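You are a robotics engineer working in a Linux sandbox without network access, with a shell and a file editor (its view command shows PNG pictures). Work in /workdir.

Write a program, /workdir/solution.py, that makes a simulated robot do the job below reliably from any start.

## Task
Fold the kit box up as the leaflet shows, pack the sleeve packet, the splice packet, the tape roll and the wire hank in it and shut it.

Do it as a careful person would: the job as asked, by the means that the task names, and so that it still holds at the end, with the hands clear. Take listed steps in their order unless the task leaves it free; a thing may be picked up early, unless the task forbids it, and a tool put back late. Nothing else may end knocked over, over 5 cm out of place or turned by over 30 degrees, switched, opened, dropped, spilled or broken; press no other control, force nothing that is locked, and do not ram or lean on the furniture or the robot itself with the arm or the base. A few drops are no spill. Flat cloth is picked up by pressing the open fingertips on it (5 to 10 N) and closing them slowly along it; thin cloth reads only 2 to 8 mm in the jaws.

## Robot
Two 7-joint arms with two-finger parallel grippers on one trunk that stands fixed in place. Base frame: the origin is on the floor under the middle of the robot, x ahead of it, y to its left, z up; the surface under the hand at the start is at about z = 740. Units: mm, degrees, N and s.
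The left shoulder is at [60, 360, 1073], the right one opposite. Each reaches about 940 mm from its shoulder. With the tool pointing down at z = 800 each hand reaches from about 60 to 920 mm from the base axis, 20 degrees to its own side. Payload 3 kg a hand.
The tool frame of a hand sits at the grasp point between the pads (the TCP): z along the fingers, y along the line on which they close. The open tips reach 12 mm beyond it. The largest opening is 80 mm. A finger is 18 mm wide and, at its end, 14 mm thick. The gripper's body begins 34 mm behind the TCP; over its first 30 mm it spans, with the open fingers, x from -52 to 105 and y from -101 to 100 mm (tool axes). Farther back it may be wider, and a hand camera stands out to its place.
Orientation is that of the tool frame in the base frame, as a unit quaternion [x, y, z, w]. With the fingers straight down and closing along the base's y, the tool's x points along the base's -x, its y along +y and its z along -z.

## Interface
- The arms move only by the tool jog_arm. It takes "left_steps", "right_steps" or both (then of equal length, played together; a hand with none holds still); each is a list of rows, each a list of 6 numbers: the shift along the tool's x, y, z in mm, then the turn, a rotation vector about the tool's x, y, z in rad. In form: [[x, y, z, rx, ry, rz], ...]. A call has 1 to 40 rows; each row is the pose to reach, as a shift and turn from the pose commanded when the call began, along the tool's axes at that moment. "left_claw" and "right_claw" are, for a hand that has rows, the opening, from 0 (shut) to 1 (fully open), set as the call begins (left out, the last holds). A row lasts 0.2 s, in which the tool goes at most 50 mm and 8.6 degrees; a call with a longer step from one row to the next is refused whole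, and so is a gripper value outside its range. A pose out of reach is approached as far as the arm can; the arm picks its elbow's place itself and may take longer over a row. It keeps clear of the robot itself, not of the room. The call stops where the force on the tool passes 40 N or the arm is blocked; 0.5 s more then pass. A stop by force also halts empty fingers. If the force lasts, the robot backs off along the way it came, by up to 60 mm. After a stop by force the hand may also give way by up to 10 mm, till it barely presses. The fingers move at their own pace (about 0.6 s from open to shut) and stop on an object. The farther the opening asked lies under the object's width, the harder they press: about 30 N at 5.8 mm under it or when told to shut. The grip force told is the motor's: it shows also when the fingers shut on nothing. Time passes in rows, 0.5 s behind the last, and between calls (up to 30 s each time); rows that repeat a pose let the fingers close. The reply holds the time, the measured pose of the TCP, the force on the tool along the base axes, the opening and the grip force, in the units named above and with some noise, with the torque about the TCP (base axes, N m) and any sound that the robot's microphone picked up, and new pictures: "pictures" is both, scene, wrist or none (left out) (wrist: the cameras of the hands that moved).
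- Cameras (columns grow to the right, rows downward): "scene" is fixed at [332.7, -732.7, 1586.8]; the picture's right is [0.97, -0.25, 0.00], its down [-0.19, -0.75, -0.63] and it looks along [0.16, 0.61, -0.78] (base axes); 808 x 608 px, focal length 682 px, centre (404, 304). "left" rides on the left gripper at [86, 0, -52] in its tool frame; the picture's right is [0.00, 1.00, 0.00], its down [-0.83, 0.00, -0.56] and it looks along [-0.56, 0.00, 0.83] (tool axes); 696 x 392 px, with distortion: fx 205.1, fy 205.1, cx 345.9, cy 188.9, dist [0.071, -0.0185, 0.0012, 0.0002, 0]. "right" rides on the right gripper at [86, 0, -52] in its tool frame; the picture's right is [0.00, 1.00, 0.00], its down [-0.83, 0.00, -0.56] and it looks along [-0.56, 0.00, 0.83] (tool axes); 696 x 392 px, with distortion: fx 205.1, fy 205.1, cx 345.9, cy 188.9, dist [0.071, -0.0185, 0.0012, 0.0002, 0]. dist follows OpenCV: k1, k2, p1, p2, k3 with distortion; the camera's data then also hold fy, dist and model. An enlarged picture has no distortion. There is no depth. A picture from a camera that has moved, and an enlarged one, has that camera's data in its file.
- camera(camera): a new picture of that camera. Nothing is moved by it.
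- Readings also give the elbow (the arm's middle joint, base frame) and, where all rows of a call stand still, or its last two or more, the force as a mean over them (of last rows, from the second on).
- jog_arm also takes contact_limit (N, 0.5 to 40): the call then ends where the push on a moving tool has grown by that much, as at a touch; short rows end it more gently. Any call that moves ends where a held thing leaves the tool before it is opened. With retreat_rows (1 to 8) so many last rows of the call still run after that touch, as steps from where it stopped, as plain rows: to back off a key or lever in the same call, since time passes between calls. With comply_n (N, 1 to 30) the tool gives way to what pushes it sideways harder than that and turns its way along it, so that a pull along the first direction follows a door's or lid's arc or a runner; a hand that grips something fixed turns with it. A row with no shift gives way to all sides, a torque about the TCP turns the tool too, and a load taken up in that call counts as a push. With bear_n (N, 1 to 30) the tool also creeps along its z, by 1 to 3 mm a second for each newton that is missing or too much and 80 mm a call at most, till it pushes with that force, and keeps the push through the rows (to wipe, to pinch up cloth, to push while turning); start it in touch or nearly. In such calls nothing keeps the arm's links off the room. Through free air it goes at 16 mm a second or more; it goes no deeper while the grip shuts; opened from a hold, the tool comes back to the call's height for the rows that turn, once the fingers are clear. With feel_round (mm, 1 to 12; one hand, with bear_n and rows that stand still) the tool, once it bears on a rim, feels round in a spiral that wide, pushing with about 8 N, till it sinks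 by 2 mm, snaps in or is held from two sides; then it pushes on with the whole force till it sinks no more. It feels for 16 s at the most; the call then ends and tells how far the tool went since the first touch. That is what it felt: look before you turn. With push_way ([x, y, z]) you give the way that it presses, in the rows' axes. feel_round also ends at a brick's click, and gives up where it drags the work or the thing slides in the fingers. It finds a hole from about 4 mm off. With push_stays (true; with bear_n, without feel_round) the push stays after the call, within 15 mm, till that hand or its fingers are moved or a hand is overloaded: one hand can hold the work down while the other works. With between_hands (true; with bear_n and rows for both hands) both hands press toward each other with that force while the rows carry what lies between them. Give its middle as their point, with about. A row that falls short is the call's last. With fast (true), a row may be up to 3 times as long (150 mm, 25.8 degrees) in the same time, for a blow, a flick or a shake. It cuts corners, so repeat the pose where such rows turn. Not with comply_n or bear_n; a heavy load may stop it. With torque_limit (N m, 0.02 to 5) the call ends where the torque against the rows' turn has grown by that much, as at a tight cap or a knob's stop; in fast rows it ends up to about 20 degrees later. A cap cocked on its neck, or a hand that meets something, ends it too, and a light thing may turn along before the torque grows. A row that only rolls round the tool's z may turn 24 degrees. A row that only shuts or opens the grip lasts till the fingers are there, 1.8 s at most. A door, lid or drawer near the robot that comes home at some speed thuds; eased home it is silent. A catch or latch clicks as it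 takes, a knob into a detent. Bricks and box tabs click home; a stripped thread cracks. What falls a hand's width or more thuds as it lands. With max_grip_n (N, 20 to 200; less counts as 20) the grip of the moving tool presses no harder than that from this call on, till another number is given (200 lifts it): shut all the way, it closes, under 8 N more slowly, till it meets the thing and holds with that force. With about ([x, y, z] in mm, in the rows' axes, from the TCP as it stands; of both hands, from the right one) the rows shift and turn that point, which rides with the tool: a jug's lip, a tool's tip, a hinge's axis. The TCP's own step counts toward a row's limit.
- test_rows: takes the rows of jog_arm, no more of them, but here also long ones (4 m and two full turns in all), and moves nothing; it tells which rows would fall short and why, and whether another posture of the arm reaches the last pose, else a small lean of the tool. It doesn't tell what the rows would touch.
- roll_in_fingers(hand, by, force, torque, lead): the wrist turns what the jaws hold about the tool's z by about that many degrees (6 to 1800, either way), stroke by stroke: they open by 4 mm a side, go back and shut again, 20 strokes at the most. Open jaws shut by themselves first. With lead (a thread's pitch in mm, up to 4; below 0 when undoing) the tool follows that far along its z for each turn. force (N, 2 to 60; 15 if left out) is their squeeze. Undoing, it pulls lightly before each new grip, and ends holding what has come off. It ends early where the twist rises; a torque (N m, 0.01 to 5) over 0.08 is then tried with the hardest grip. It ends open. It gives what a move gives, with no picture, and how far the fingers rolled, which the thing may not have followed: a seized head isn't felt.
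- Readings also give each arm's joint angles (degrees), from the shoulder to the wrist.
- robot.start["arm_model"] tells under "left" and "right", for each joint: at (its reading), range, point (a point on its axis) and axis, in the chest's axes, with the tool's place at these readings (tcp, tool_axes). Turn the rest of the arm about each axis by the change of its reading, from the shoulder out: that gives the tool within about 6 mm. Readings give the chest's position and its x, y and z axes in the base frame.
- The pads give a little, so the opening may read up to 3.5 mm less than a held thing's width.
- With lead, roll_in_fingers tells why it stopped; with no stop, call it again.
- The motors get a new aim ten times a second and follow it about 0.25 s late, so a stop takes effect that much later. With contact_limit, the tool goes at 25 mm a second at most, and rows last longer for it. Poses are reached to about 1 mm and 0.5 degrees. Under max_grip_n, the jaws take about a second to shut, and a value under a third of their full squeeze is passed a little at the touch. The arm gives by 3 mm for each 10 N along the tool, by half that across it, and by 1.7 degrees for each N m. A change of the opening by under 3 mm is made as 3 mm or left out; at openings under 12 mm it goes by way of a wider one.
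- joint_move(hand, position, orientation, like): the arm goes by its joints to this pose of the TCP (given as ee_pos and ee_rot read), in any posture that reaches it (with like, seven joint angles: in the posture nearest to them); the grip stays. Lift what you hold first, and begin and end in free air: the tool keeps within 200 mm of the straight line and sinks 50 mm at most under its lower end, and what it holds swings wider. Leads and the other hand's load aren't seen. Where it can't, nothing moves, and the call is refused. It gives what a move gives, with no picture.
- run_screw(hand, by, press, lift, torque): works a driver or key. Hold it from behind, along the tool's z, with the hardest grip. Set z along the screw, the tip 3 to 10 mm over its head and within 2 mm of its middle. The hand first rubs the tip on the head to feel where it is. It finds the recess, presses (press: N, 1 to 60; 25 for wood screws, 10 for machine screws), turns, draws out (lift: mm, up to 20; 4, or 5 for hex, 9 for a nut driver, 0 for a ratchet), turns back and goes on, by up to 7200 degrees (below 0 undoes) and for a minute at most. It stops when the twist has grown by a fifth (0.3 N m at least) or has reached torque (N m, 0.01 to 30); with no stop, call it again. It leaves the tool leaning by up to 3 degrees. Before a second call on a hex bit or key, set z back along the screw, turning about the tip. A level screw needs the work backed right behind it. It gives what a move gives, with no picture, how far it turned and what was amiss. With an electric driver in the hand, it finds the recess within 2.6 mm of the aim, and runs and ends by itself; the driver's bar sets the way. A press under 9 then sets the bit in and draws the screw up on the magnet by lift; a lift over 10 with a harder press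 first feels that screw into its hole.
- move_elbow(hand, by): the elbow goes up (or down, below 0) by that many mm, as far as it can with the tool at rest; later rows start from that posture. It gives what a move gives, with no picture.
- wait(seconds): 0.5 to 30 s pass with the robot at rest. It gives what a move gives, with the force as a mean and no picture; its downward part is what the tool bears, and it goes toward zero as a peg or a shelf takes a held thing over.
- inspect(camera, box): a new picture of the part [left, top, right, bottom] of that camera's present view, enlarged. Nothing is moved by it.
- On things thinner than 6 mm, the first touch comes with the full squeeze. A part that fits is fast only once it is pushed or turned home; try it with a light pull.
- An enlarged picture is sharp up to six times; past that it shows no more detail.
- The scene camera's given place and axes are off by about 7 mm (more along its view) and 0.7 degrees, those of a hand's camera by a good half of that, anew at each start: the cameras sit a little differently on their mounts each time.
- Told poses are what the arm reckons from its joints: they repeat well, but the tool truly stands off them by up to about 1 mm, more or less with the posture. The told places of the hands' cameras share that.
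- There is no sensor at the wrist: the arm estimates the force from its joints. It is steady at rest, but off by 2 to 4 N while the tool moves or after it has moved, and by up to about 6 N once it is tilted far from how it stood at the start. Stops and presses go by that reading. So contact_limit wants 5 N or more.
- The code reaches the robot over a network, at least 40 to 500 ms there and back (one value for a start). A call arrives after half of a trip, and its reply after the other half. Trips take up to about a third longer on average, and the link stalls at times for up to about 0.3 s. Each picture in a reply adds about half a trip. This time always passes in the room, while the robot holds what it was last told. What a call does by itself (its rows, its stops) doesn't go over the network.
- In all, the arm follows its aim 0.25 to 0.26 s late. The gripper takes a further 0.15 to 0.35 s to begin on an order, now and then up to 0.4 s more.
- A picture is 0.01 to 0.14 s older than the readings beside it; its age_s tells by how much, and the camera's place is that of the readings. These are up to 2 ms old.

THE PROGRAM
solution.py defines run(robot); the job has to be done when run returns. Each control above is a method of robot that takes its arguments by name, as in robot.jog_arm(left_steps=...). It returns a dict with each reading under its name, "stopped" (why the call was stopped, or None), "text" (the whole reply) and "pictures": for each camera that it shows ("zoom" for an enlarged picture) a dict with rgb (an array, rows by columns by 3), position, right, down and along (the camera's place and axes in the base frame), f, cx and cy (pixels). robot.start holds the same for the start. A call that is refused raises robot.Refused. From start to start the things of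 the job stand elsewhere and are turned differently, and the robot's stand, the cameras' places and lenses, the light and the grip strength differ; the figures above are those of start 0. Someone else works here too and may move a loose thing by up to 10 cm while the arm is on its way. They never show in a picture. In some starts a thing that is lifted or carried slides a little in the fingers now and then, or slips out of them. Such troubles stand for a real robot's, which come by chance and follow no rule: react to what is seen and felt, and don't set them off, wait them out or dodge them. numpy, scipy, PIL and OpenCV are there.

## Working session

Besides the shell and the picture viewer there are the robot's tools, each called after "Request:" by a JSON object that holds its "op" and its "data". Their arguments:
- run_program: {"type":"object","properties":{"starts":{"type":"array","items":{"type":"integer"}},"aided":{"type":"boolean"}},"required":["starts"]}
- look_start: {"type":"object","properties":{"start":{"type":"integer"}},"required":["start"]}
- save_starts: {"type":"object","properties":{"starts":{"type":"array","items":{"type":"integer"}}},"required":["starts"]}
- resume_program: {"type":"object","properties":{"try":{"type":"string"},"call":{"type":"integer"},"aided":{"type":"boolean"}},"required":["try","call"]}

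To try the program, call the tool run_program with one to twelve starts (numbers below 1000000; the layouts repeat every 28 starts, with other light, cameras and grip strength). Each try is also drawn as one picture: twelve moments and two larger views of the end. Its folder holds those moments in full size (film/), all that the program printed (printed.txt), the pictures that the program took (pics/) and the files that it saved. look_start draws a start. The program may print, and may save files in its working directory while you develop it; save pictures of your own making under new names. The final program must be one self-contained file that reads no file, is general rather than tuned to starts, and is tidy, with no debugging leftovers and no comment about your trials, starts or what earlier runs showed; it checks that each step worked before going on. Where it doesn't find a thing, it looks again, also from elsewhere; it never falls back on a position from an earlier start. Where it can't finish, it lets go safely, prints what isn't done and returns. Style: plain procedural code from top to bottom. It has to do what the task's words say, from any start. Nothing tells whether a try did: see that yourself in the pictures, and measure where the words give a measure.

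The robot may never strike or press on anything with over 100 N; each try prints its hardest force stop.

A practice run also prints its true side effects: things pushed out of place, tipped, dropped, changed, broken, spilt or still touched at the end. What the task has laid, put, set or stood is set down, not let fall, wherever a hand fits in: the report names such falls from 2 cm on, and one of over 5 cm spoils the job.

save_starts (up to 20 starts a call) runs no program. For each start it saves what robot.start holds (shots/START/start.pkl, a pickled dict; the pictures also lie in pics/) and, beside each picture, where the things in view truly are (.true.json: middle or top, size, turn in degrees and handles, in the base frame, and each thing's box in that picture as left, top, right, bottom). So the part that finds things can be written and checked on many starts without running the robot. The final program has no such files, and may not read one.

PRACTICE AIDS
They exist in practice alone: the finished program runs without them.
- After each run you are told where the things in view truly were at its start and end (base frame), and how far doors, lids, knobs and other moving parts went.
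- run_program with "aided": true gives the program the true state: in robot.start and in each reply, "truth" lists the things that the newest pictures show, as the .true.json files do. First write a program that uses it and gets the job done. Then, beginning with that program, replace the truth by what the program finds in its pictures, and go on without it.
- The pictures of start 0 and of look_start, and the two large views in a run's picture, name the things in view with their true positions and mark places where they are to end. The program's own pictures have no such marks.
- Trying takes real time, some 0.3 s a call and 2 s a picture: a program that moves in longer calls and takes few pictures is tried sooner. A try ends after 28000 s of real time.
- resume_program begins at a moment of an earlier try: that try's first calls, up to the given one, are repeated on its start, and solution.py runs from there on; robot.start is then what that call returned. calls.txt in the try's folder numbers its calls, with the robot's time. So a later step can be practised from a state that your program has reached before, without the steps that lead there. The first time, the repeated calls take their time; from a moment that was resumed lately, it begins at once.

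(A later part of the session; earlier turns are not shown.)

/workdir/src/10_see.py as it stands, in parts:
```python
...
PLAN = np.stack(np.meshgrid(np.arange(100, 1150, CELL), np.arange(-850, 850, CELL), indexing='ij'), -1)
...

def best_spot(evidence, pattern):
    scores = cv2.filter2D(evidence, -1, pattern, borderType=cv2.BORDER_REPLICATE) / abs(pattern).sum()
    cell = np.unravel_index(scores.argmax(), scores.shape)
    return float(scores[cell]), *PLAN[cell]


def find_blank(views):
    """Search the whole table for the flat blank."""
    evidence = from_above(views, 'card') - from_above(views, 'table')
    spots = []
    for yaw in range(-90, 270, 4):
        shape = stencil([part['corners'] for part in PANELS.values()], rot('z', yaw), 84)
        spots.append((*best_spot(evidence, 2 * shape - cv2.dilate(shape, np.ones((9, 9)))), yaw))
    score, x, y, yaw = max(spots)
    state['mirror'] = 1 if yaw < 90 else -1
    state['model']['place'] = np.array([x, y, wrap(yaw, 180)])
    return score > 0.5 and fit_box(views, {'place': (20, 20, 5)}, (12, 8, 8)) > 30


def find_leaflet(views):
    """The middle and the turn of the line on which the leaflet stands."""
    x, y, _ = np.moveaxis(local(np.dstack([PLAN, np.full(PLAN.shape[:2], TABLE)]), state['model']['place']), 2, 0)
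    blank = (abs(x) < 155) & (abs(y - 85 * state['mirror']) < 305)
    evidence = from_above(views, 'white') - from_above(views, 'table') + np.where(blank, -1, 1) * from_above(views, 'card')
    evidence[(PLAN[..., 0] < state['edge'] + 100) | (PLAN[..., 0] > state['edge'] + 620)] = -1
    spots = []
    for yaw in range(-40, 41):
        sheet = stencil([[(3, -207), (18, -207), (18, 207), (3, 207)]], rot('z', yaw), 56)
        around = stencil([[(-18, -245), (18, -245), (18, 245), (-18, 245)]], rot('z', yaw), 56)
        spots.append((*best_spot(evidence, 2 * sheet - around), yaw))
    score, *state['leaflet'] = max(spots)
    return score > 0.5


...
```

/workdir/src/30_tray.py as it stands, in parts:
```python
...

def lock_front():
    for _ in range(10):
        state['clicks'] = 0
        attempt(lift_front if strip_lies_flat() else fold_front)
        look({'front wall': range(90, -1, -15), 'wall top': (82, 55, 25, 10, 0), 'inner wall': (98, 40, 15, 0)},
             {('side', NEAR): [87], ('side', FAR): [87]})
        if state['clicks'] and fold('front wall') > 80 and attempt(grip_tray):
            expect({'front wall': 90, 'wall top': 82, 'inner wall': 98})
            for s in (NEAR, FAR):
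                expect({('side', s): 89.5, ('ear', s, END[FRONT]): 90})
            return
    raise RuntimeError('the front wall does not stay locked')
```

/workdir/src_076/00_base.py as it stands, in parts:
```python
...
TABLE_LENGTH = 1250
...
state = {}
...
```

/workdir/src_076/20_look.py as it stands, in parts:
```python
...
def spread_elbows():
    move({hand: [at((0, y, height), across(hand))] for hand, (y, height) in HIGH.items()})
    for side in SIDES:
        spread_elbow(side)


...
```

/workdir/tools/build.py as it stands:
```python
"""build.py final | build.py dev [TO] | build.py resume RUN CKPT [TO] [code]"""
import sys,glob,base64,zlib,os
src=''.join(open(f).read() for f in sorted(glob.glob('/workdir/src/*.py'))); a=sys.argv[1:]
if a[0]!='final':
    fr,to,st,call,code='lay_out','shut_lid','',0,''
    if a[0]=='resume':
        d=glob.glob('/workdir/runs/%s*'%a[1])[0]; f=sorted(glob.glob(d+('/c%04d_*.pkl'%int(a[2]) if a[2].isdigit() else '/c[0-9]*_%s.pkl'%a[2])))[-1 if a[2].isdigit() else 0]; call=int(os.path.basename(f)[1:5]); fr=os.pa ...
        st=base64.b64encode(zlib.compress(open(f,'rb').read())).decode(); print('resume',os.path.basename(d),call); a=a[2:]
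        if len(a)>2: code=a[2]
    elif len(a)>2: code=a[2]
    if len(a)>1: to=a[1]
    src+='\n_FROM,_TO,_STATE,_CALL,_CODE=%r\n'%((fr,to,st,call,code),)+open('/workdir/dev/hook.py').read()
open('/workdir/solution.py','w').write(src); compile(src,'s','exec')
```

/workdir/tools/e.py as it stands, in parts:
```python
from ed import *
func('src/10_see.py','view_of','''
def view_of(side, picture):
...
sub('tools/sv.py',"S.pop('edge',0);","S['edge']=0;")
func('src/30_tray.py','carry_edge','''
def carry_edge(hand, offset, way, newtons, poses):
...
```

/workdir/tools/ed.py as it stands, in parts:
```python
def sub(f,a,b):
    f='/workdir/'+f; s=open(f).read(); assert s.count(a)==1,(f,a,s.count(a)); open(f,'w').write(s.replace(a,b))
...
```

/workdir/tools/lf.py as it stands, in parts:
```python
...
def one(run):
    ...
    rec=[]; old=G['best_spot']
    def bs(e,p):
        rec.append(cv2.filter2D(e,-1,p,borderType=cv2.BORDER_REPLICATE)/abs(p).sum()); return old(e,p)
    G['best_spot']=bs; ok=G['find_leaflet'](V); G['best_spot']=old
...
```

```bash
cd /workdir/tools && python - <<'E'
from ed import *
f='src/10_see.py'
sub(f,"def best_spot(evidence, pattern):\n    scores = cv2.filter2D(evidence, -1, pattern, borderType=cv2.BORDER_REPLICATE) / abs(pattern).sum()",
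      "def best_spot(evidence, pattern, allowed=True):\n    scores = allowed * cv2.filter2D(evidence, -1, pattern, borderType=cv2.BORDER_CONSTANT) / abs(pattern).sum()")
sub(f,"    evidence[(PLAN[..., 0] < state['edge'] + 100) | (PLAN[..., 0] > state['edge'] + 620)] = -1\n",
      "    on_top = (abs(PLAN[..., 0] - state['edge'] - 400) < 200) & (abs(PLAN[..., 1] - np.mean(state['ends'])) < TABLE_LENGTH / 2 - 200)\n")
sub(f,"best_spot(evidence, 2 * sheet - around)","best_spot(evidence, 2 * sheet - around, on_top)")
sub(f,"    return score > 0.5\n","    return score > 0.45\n")
E
sed -i 's/def bs(e,p)/def bs(e,p,a)/; s/rec.append(cv2/rec.append(a*cv2/; s/old(e,p)/old(e,p,a)/' lf.py; python lf.py | awk '{print $2,$4,$8,$11,$12,$13}' | paste - - - ; grep -n "score > " ../src/10_see.py; cd ..; bash tools/tr.sh 081_start180 344 366 | cut -c1-160; grep "^35[3-7] " runs/081_start180/joints.txt; grep SHORT runs/081_start180/log.txt
```

```text
067_112 0.83 e+390 0.35 e+360 275	081_168 0.74 e+395 0.32 e+430 275	066_113 0.74 e+455 0.39 e+375 -330
076_169 0.84 e+450 0.37 e+220 385	067_114 0.77 e+410 0.33 e+415 245	081_170 0.88 e+415 0.35 e+380 230
060_31 0.75 e+455 0.39 e+250 -280	081_171 0.78 e+455 0.41 e+250 -270	067_116 0.75 e+455 0.36 e+535 215
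081_172 0.80 e+450 0.37 e+535 205	060_33 0.85 e+370 0.38 e+485 225	067_61 0.76 e+380 0.36 e+260 -180
081_173 0.76 e+375 0.38 e+490 225	071_146 0.77 e+430 0.37 e+485 285	067_119 0.81 e+405 0.36 e+390 290
071_120 0.85 e+375 0.35 e+355 -275	062_37 0.81 e+445 0.38 e+545 240	066_149 0.85 e+440 0.39 e+540 235
071_123 0.82 e+400 0.35 e+515 320	081_180 0.72 e+415 0.36 e+260 -195	060_41 0.80 e+420 0.35 e+380 370
071_154 0.60 e+445 0.37 e+570 -295	071_127 0.87 e+375 0.39 e+425 165	074_184 0.76 e+395 0.33 e+490 320
074_185 0.81 e+395 0.37 e+450 215	076_186 0.73 e+420 0.39 e+535 290	074_187 0.83 e+450 0.38 e+515 315
062_48 0.68 e+420 0.35 e+505 270	074_189 0.69 e+445 0.36 e+495 275	066_50 0.83 e+425 0.36 e+485 365
076_191 0.85 e+445 0.37 e+220 -110	071_136 0.71 e+435 0.37 e+525 410	076_193 0.71 e+380 0.37 e+495 -175
076_194 0.62 e+370 0.41 e+205 -365	076_195 0.81 e+370 0.34 e+440 360	
269:    return score > 0.5 and fit_box(views, {'place': (20, 20, 5)}, (12, 8, 8)) > 30
284:    return score > 0.45
344 666 fold_flap L=-1 d[1 3 -0] |f [-0.3 -96.9 33.5] F[-3 0 9] w9.6 |b [0.2 316.0 133.0] F[0 -2 1] w69.6
345 668 pinch Fl=0 d[1 3 -0] |f [-0.3 -96.9 33.5] F[-4 0 9] w9.6 |b [0.7 316.3 133.3] F[0 -2 2] w2.8
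346 671 fold_flap Fl=100 d[2 1 -0] |f [0.1 -95.0 33.6] F[-3 5 8] w9.6 |b [1.4 328.0 25.4] F[2 -5 3] w2.8
347 674 release_tray Fl=101 d[1 -1 -0] |f [-0.7 -94.0 15.3] F[-1 -1 -2] w29.6 |b [1.0 329.3 25.0] F[2 -2 4] w2.8
348 677 press_wall_top d[2 -1 -0] |f [-0.3 -93.3 9.9] F[-5 0 9] w29.6 |b [0.9 329.3 25.1] F[2 -2 3] w2.8
349 678 press_wall_top d[2 -1 -0] |f [-0.2 -93.3 9.8] F[-4 0 16] w29.6 |b [0.8 329.3 25.2] F[1 -2 3] w2.8
350 679 press_wall_top d[2 -1 -0] |f [-0.1 -93.3 9.8] F[-6 2 23] w29.6 |b [0.7 329.4 25.2] F[3 -2 4] w2.8
351 680 press_wall_top d[2 -1 -0] |f [-0.0 -93.2 9.8] F[-7 0 29] w29.6 |b [0.7 329.4 25.2] F[2 -2 3] w2.8
352 684 release_tray d[2 -1 -0] |f [-0.0 -93.2 9.8] F[-7 0 29] w29.6 |b [0.6 329.4 25.2] F[3 -3 3] w2.8
353 686 release_tray d[1 -1 -0] |f [-0.5 -93.6 99.8] F[0 0 -2] w29.6 |b [0.9 329.3 24.9] F[2 -1 2] w2.8
354 689 hold_lid_down d[1 -1 -0] |f [-0.4 167.6 98.0] F[-1 0 -2] w80.0 |b [0.9 329.1 25.0] F[1 -1 2] w2.8
355 690 hold_down d[1 -1 -0] |f [-0.3 167.3 69.6] F[-2 1 -1] w80.0 |b [0.9 329.1 25.0] F[2 0 2] w2.8
356 692 press d[1 -1 -0] |f [-0.5 168.1 41.5] F[-2 -1 -3] w80.0 |b [0.8 329.2 25.0] F[2 0 3] w2.8
357 693 let_go d[1 -1 -0] |f [-0.3 167.9 41.7] F[-1 -1 -3] w80.0 |b [0.9 329.3 24.9] F[1 1 2] w2.8
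358 696 free_hand d[1 -1 -0] |f [-0.2 117.9 135.6] F[-1 1 -2] w80.0 |b [1.0 329.3 24.9] F[2 -1 2] w2.8
359 700 free_hand B=6 Fl=59 d[1 14 -0] |f [0.1 117.9 135.7] F[-1 0 -2] w80.0 |b [1.2 337.9 133.7] F[2 -2 2] w22.8
360 703 look d[1 14 -0] |f [-1.4 -169.8 300.7] F[-1 0 -2] w80.0 |b [0.1 299.4 299.3] F[1 -3 2] w80.0
363 707 spread_elbows d[2 -2 -0] |f [-0.4 -169.6 300.1] F[-1 -1 -3] w80.0 |b [0.2 300.6 299.5] F[2 -2 2] w80.0
364 712 spread_elbow d[2 -2 -0] |f [-0.8 -169.1 300.4] F[-1 0 -4] w80.0 |b [0.2 299.7 299.8] F[3 -2 1] w80.0
365 713 spread_elbow d[2 -2 -0] |f [-0.4 -169.8 300.2] F[-1 0 -4] w80.0 |b [0.4 299.3 299.4] F[1 -1 3] w80.0
366 716 bend_wing d[2 -2 -0] |f [-0.4 -169.7 300.2] F[-1 0 -3] w80.0 |b [90.9 300.5 93.3] F[2 -2 0] w80.0
353 [-76 -40 106 140 61 46 -17] [85 126 1300] [20 20 -6 144 -26 20 40] [239 -302 1340]
354 [-88 -40 132 115 59 43 -84] [114 114 1281] [20 20 -6 144 -26 20 40] [239 -302 1340]
355 [-96 -40 141 114 58 37 -84] [136 116 1276] [20 20 -6 144 -26 20 40] [239 -302 1340]
356 [-117 -36 164 115 42 26 -76] [193 146 1281] [20 20 -5 145 -26 20 40] [239 -303 1340]
357 [-117 -36 164 115 42 26 -76] [193 146 1281] [20 20 -5 144 -26 20 40] [239 -303 1340]
356  692   SHORT left  row 3 (row 3: the arm would meet the other arm; short by 9.0 mm and 0.0 degrees)
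```

```bash
cd /workdir && python - <<'E'
import re,glob
for d in ['081_start180','081_start170','076_start186','081_start168','076_start195']:
    names={l.split()[0]:l.split()[2] for l in open('runs/%s/trace.txt'%d)}
    last=[0,0]; o=[]
    for l in open('runs/%s/joints.txt'%d):
        g=[list(map(int,x.split())) for x in re.findall(r'\[([^\]]*)\]',l)]; c=l.split()[0]
        for i in (0,1):
            j=g[2*i][2]
            if abs(j-last[i])>22: o.append('%s:%s %s%d'%(c,names.get(c,'')[:9],'LR'[i],j)); last[i]=j
    print(d,'; '.join(o))
E
```

```text
081_start180 4:overview R-34; 19:spread_el R7; 33:release L26; 46:look_arou R31; 49:calibrate L68; 49:calibrate R76; 55:calibrate L43; 55:calibrate R50; 75:look R84; 78:lever R49; 83:carry_edg L10; 91:lean_on L34; 97:look R86; 100:lift_side L101; 100:lift_side R50; 107:carry_edg L124; 123:look L85; 123:look R87; 126:lift_side L44; 126:lift_side R48; 147:look R86; 150:hold_down R54; 161:look L69; 161:look R85; 164:hold_down R54; 168:bend_side L143; 172:bend_side L120; 175:look L67; 175:look R86; 178:hold_down R54; 183:twist_ear L41; 185:twist_ear L16; 191:look L54; 191:look R85; 194:hold_down R53; 198:twist_ear L92; 199:twist_ear L119; 207:look L63; 207:look R85; 211:press L34; 214:twist_ear R50; 217:twist_ear R17; 222:ease_off L69; 223:look R60; 227:press L34; 231:twist_ear R33; 233:twist_ear R56; 238:ease_off L78; 239:look L122; 243:press R28; 247:carry_edg L148; 254:lift_fron L82; 256:ease_off R56; 261:press R28; 264:roll_fron L138; 299:ease_off R58; 300:look L61; 303:straddle_ L123; 309:raise_bac R34; 313:raise_bac R93; 315:raise_bac R48; 346:fold_flap R-6; 356:press L164; 358:free_hand L137; 364:spread_el L16; 365:spread_el R18; 424:travel R73; 432:take R111; 439:travel R46; 440:spread_el R7; 494:hold_down L76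; 500:prop_lid R30; 506:look L140; 526:look R2; 569:look R-29
081_start170 4:overview L-30; 4:overview R-24; 19:spread_el L10; 20:look_arou R9; 50:calibrate L55; 50:calibrate R43; 59:spread_el L29; 59:spread_el R17; 78:look L80; 81:lever L44; 100:look L84; 103:lift_side L44; 121:look L82; 124:lift_side L43; 145:look L84; 148:hold_down L50; 159:look L81; 162:hold_down L51; 173:look L82; 176:hold_down L50; 183:twist_ear R-7; 189:look L82; 192:hold_down L51; 196:twist_ear R38; 197:twist_ear R1; 199:twist_ear R26; 205:look L83; 212:twist_ear L48; 215:twist_ear L15; 221:look L54; 241:press L28; 250:lean_on R50; 254:ease_off L55; 259:press L29; 263:carry_edg R14; 271:lean_on R50; 275:ease_off L58; 280:press L30; 293:roll_fron R24; 320:ease_off L58; 330:raise_bac L90; 331:raise_bac R52; 334:raise_bac L123; 334:raise_bac R22; 336:raise_bac L86; 338:look L118; 340:twist_win L54; 347:look L118; 352:twist_win L70; 362:look L118; 364:fold_flap L79; 367:fold_flap L5; 381:fold_flap L53; 384:leave_lid R48; 385:look L120; 385:look R122; 389:spread_el L18; 390:spread_el R17; 468:travel R45; 472:take R112; 479:travel R46; 480:spread_el R10; 514:hold_down R74; 524:look R135; 527:crease_li L-8; 537:crease_li L21; 540:crease_li L-6
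076_start186 4:overview L-34; 4:overview R-24; 17:release R-63; 18:travel R-39; 19:spread_el R7; 20:look_arou L4; 33:release L39; 35:spread_el L7; 49:calibrate L49; 49:calibrate R41; 58:spread_el L20; 58:spread_el R10; 79:look L56; 84:press L33; 101:look L64; 104:lift_side L40; 127:look L76; 130:lift_side L41; 151:look L77; 154:hold_down L49; 156:press L26; 164:ease_off L60; 165:look L99; 168:hold_down L50; 170:press L26; 178:ease_off L59; 179:look L96; 182:hold_down L50; 184:press L26; 189:twist_ear R-15; 194:ease_off L61; 195:look L94; 198:hold_down L51; 199:press L28; 202:twist_ear R22; 204:pinch R-1; 205:twist_ear R23; 210:ease_off L61; 211:look L94; 218:twist_ear L47; 221:twist_ear L13; 227:look L46; 253:lean_on R0; 255:lean_on R32; 257:lift_fron R76; 258:lift_fron R41; 261:look L71; 265:press L27; 269:carry_edg R11; 275:lean_on R34; 278:lift_fron R72; 281:ease_off L60; 282:look L100; 285:hold_down L51; 287:press L27; 289:roll_fron R46; 290:roll_fron R71; 293:roll_fron R48; 300:press_wal R22; 323:ease_off L62; 324:look L94; 334:raise_bac R52; 337:raise_bac L123; 337:raise_bac R26; 339:raise_bac L86; 341:look L117; 343:twist_win L58; 350:look L116; 355:twist_win L73; 365:look L118; 367:fold_flap L80; 370:fold_flap L9; 383:fold_flap L53; 386:leave_lid R52; 387:look L120; 387:look R122; 391:spread_el L17; 392:spread_el R16; 425:look L43; 485:spread_el L7; 488:travel L41; 492:take L110; 499:travel L50; 500:spread_el L7; 512:hold_down R77; 518:prop_lid L38; 524:look L12; 524:look R142; 566:tuck L-11
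081_start168 4:overview L-26; 4:overview R-26; 19:spread_el L7; 20:look_arou R2; 49:calibrate R32; 77:look L33; 87:carry_edg R9; 206:look R40; 216:twist_ear L2; 222:look L35; 247:carry_edg R12; 252:lean_on R42; 274:roll_fron R17; 301:look R41; 305:straddle_ R18; 311:raise_bac R50; 314:raise_bac R16; 347:fold_flap L-9; 361:fold_flap L44; 364:leave_lid R40; 395:bend_wing L4; 399:bend_wing L35; 407:spread_el R10; 413:take L9; 439:travel R-20; 440:spread_el R7; 487:prop_lid L41; 494:hold_down R70; 504:look R113; 514:hold_down R137; 524:look L16; 524:look R70; 528:straddle_ R114; 544:look R75; 548:straddle_ R105; 564:tuck L-7; 567:look R73
076_start195 4:overview L-31; 4:overview R-25; 50:calibrate R0; 54:spread_el L16; 56:lever R31; 81:carry_edg R8; 218:twist_ear L-9; 223:ease_off R32; 224:look L20; 249:lift_fron R6; 257:lift_fron R32; 279:press_wal R5; 307:look R30; 336:move_tray R5; 353:fold_flap L-17; 360:hold_lid_ R30; 366:fold_flap L29; 400:bend_wing L-6; 402:bend_wing L22; 452:spread_el R7; 491:travel L-7; 493:look L19; 504:hold_down R69; 516:look R107; 521:straddle_ R131; 536:look R77; 540:straddle_ R115; 556:tuck L-5; 559:look R78; 562:look R103
```

```bash
cd /workdir/tools && python - <<'E'
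from ed import *
sub('src/30_tray.py',"def lock_front():\n","def lock_front():\n    spread_elbows()\n")
E
cd .. && python tools/build.py dev && python -c "import solution"
```

```text
(no output)
```

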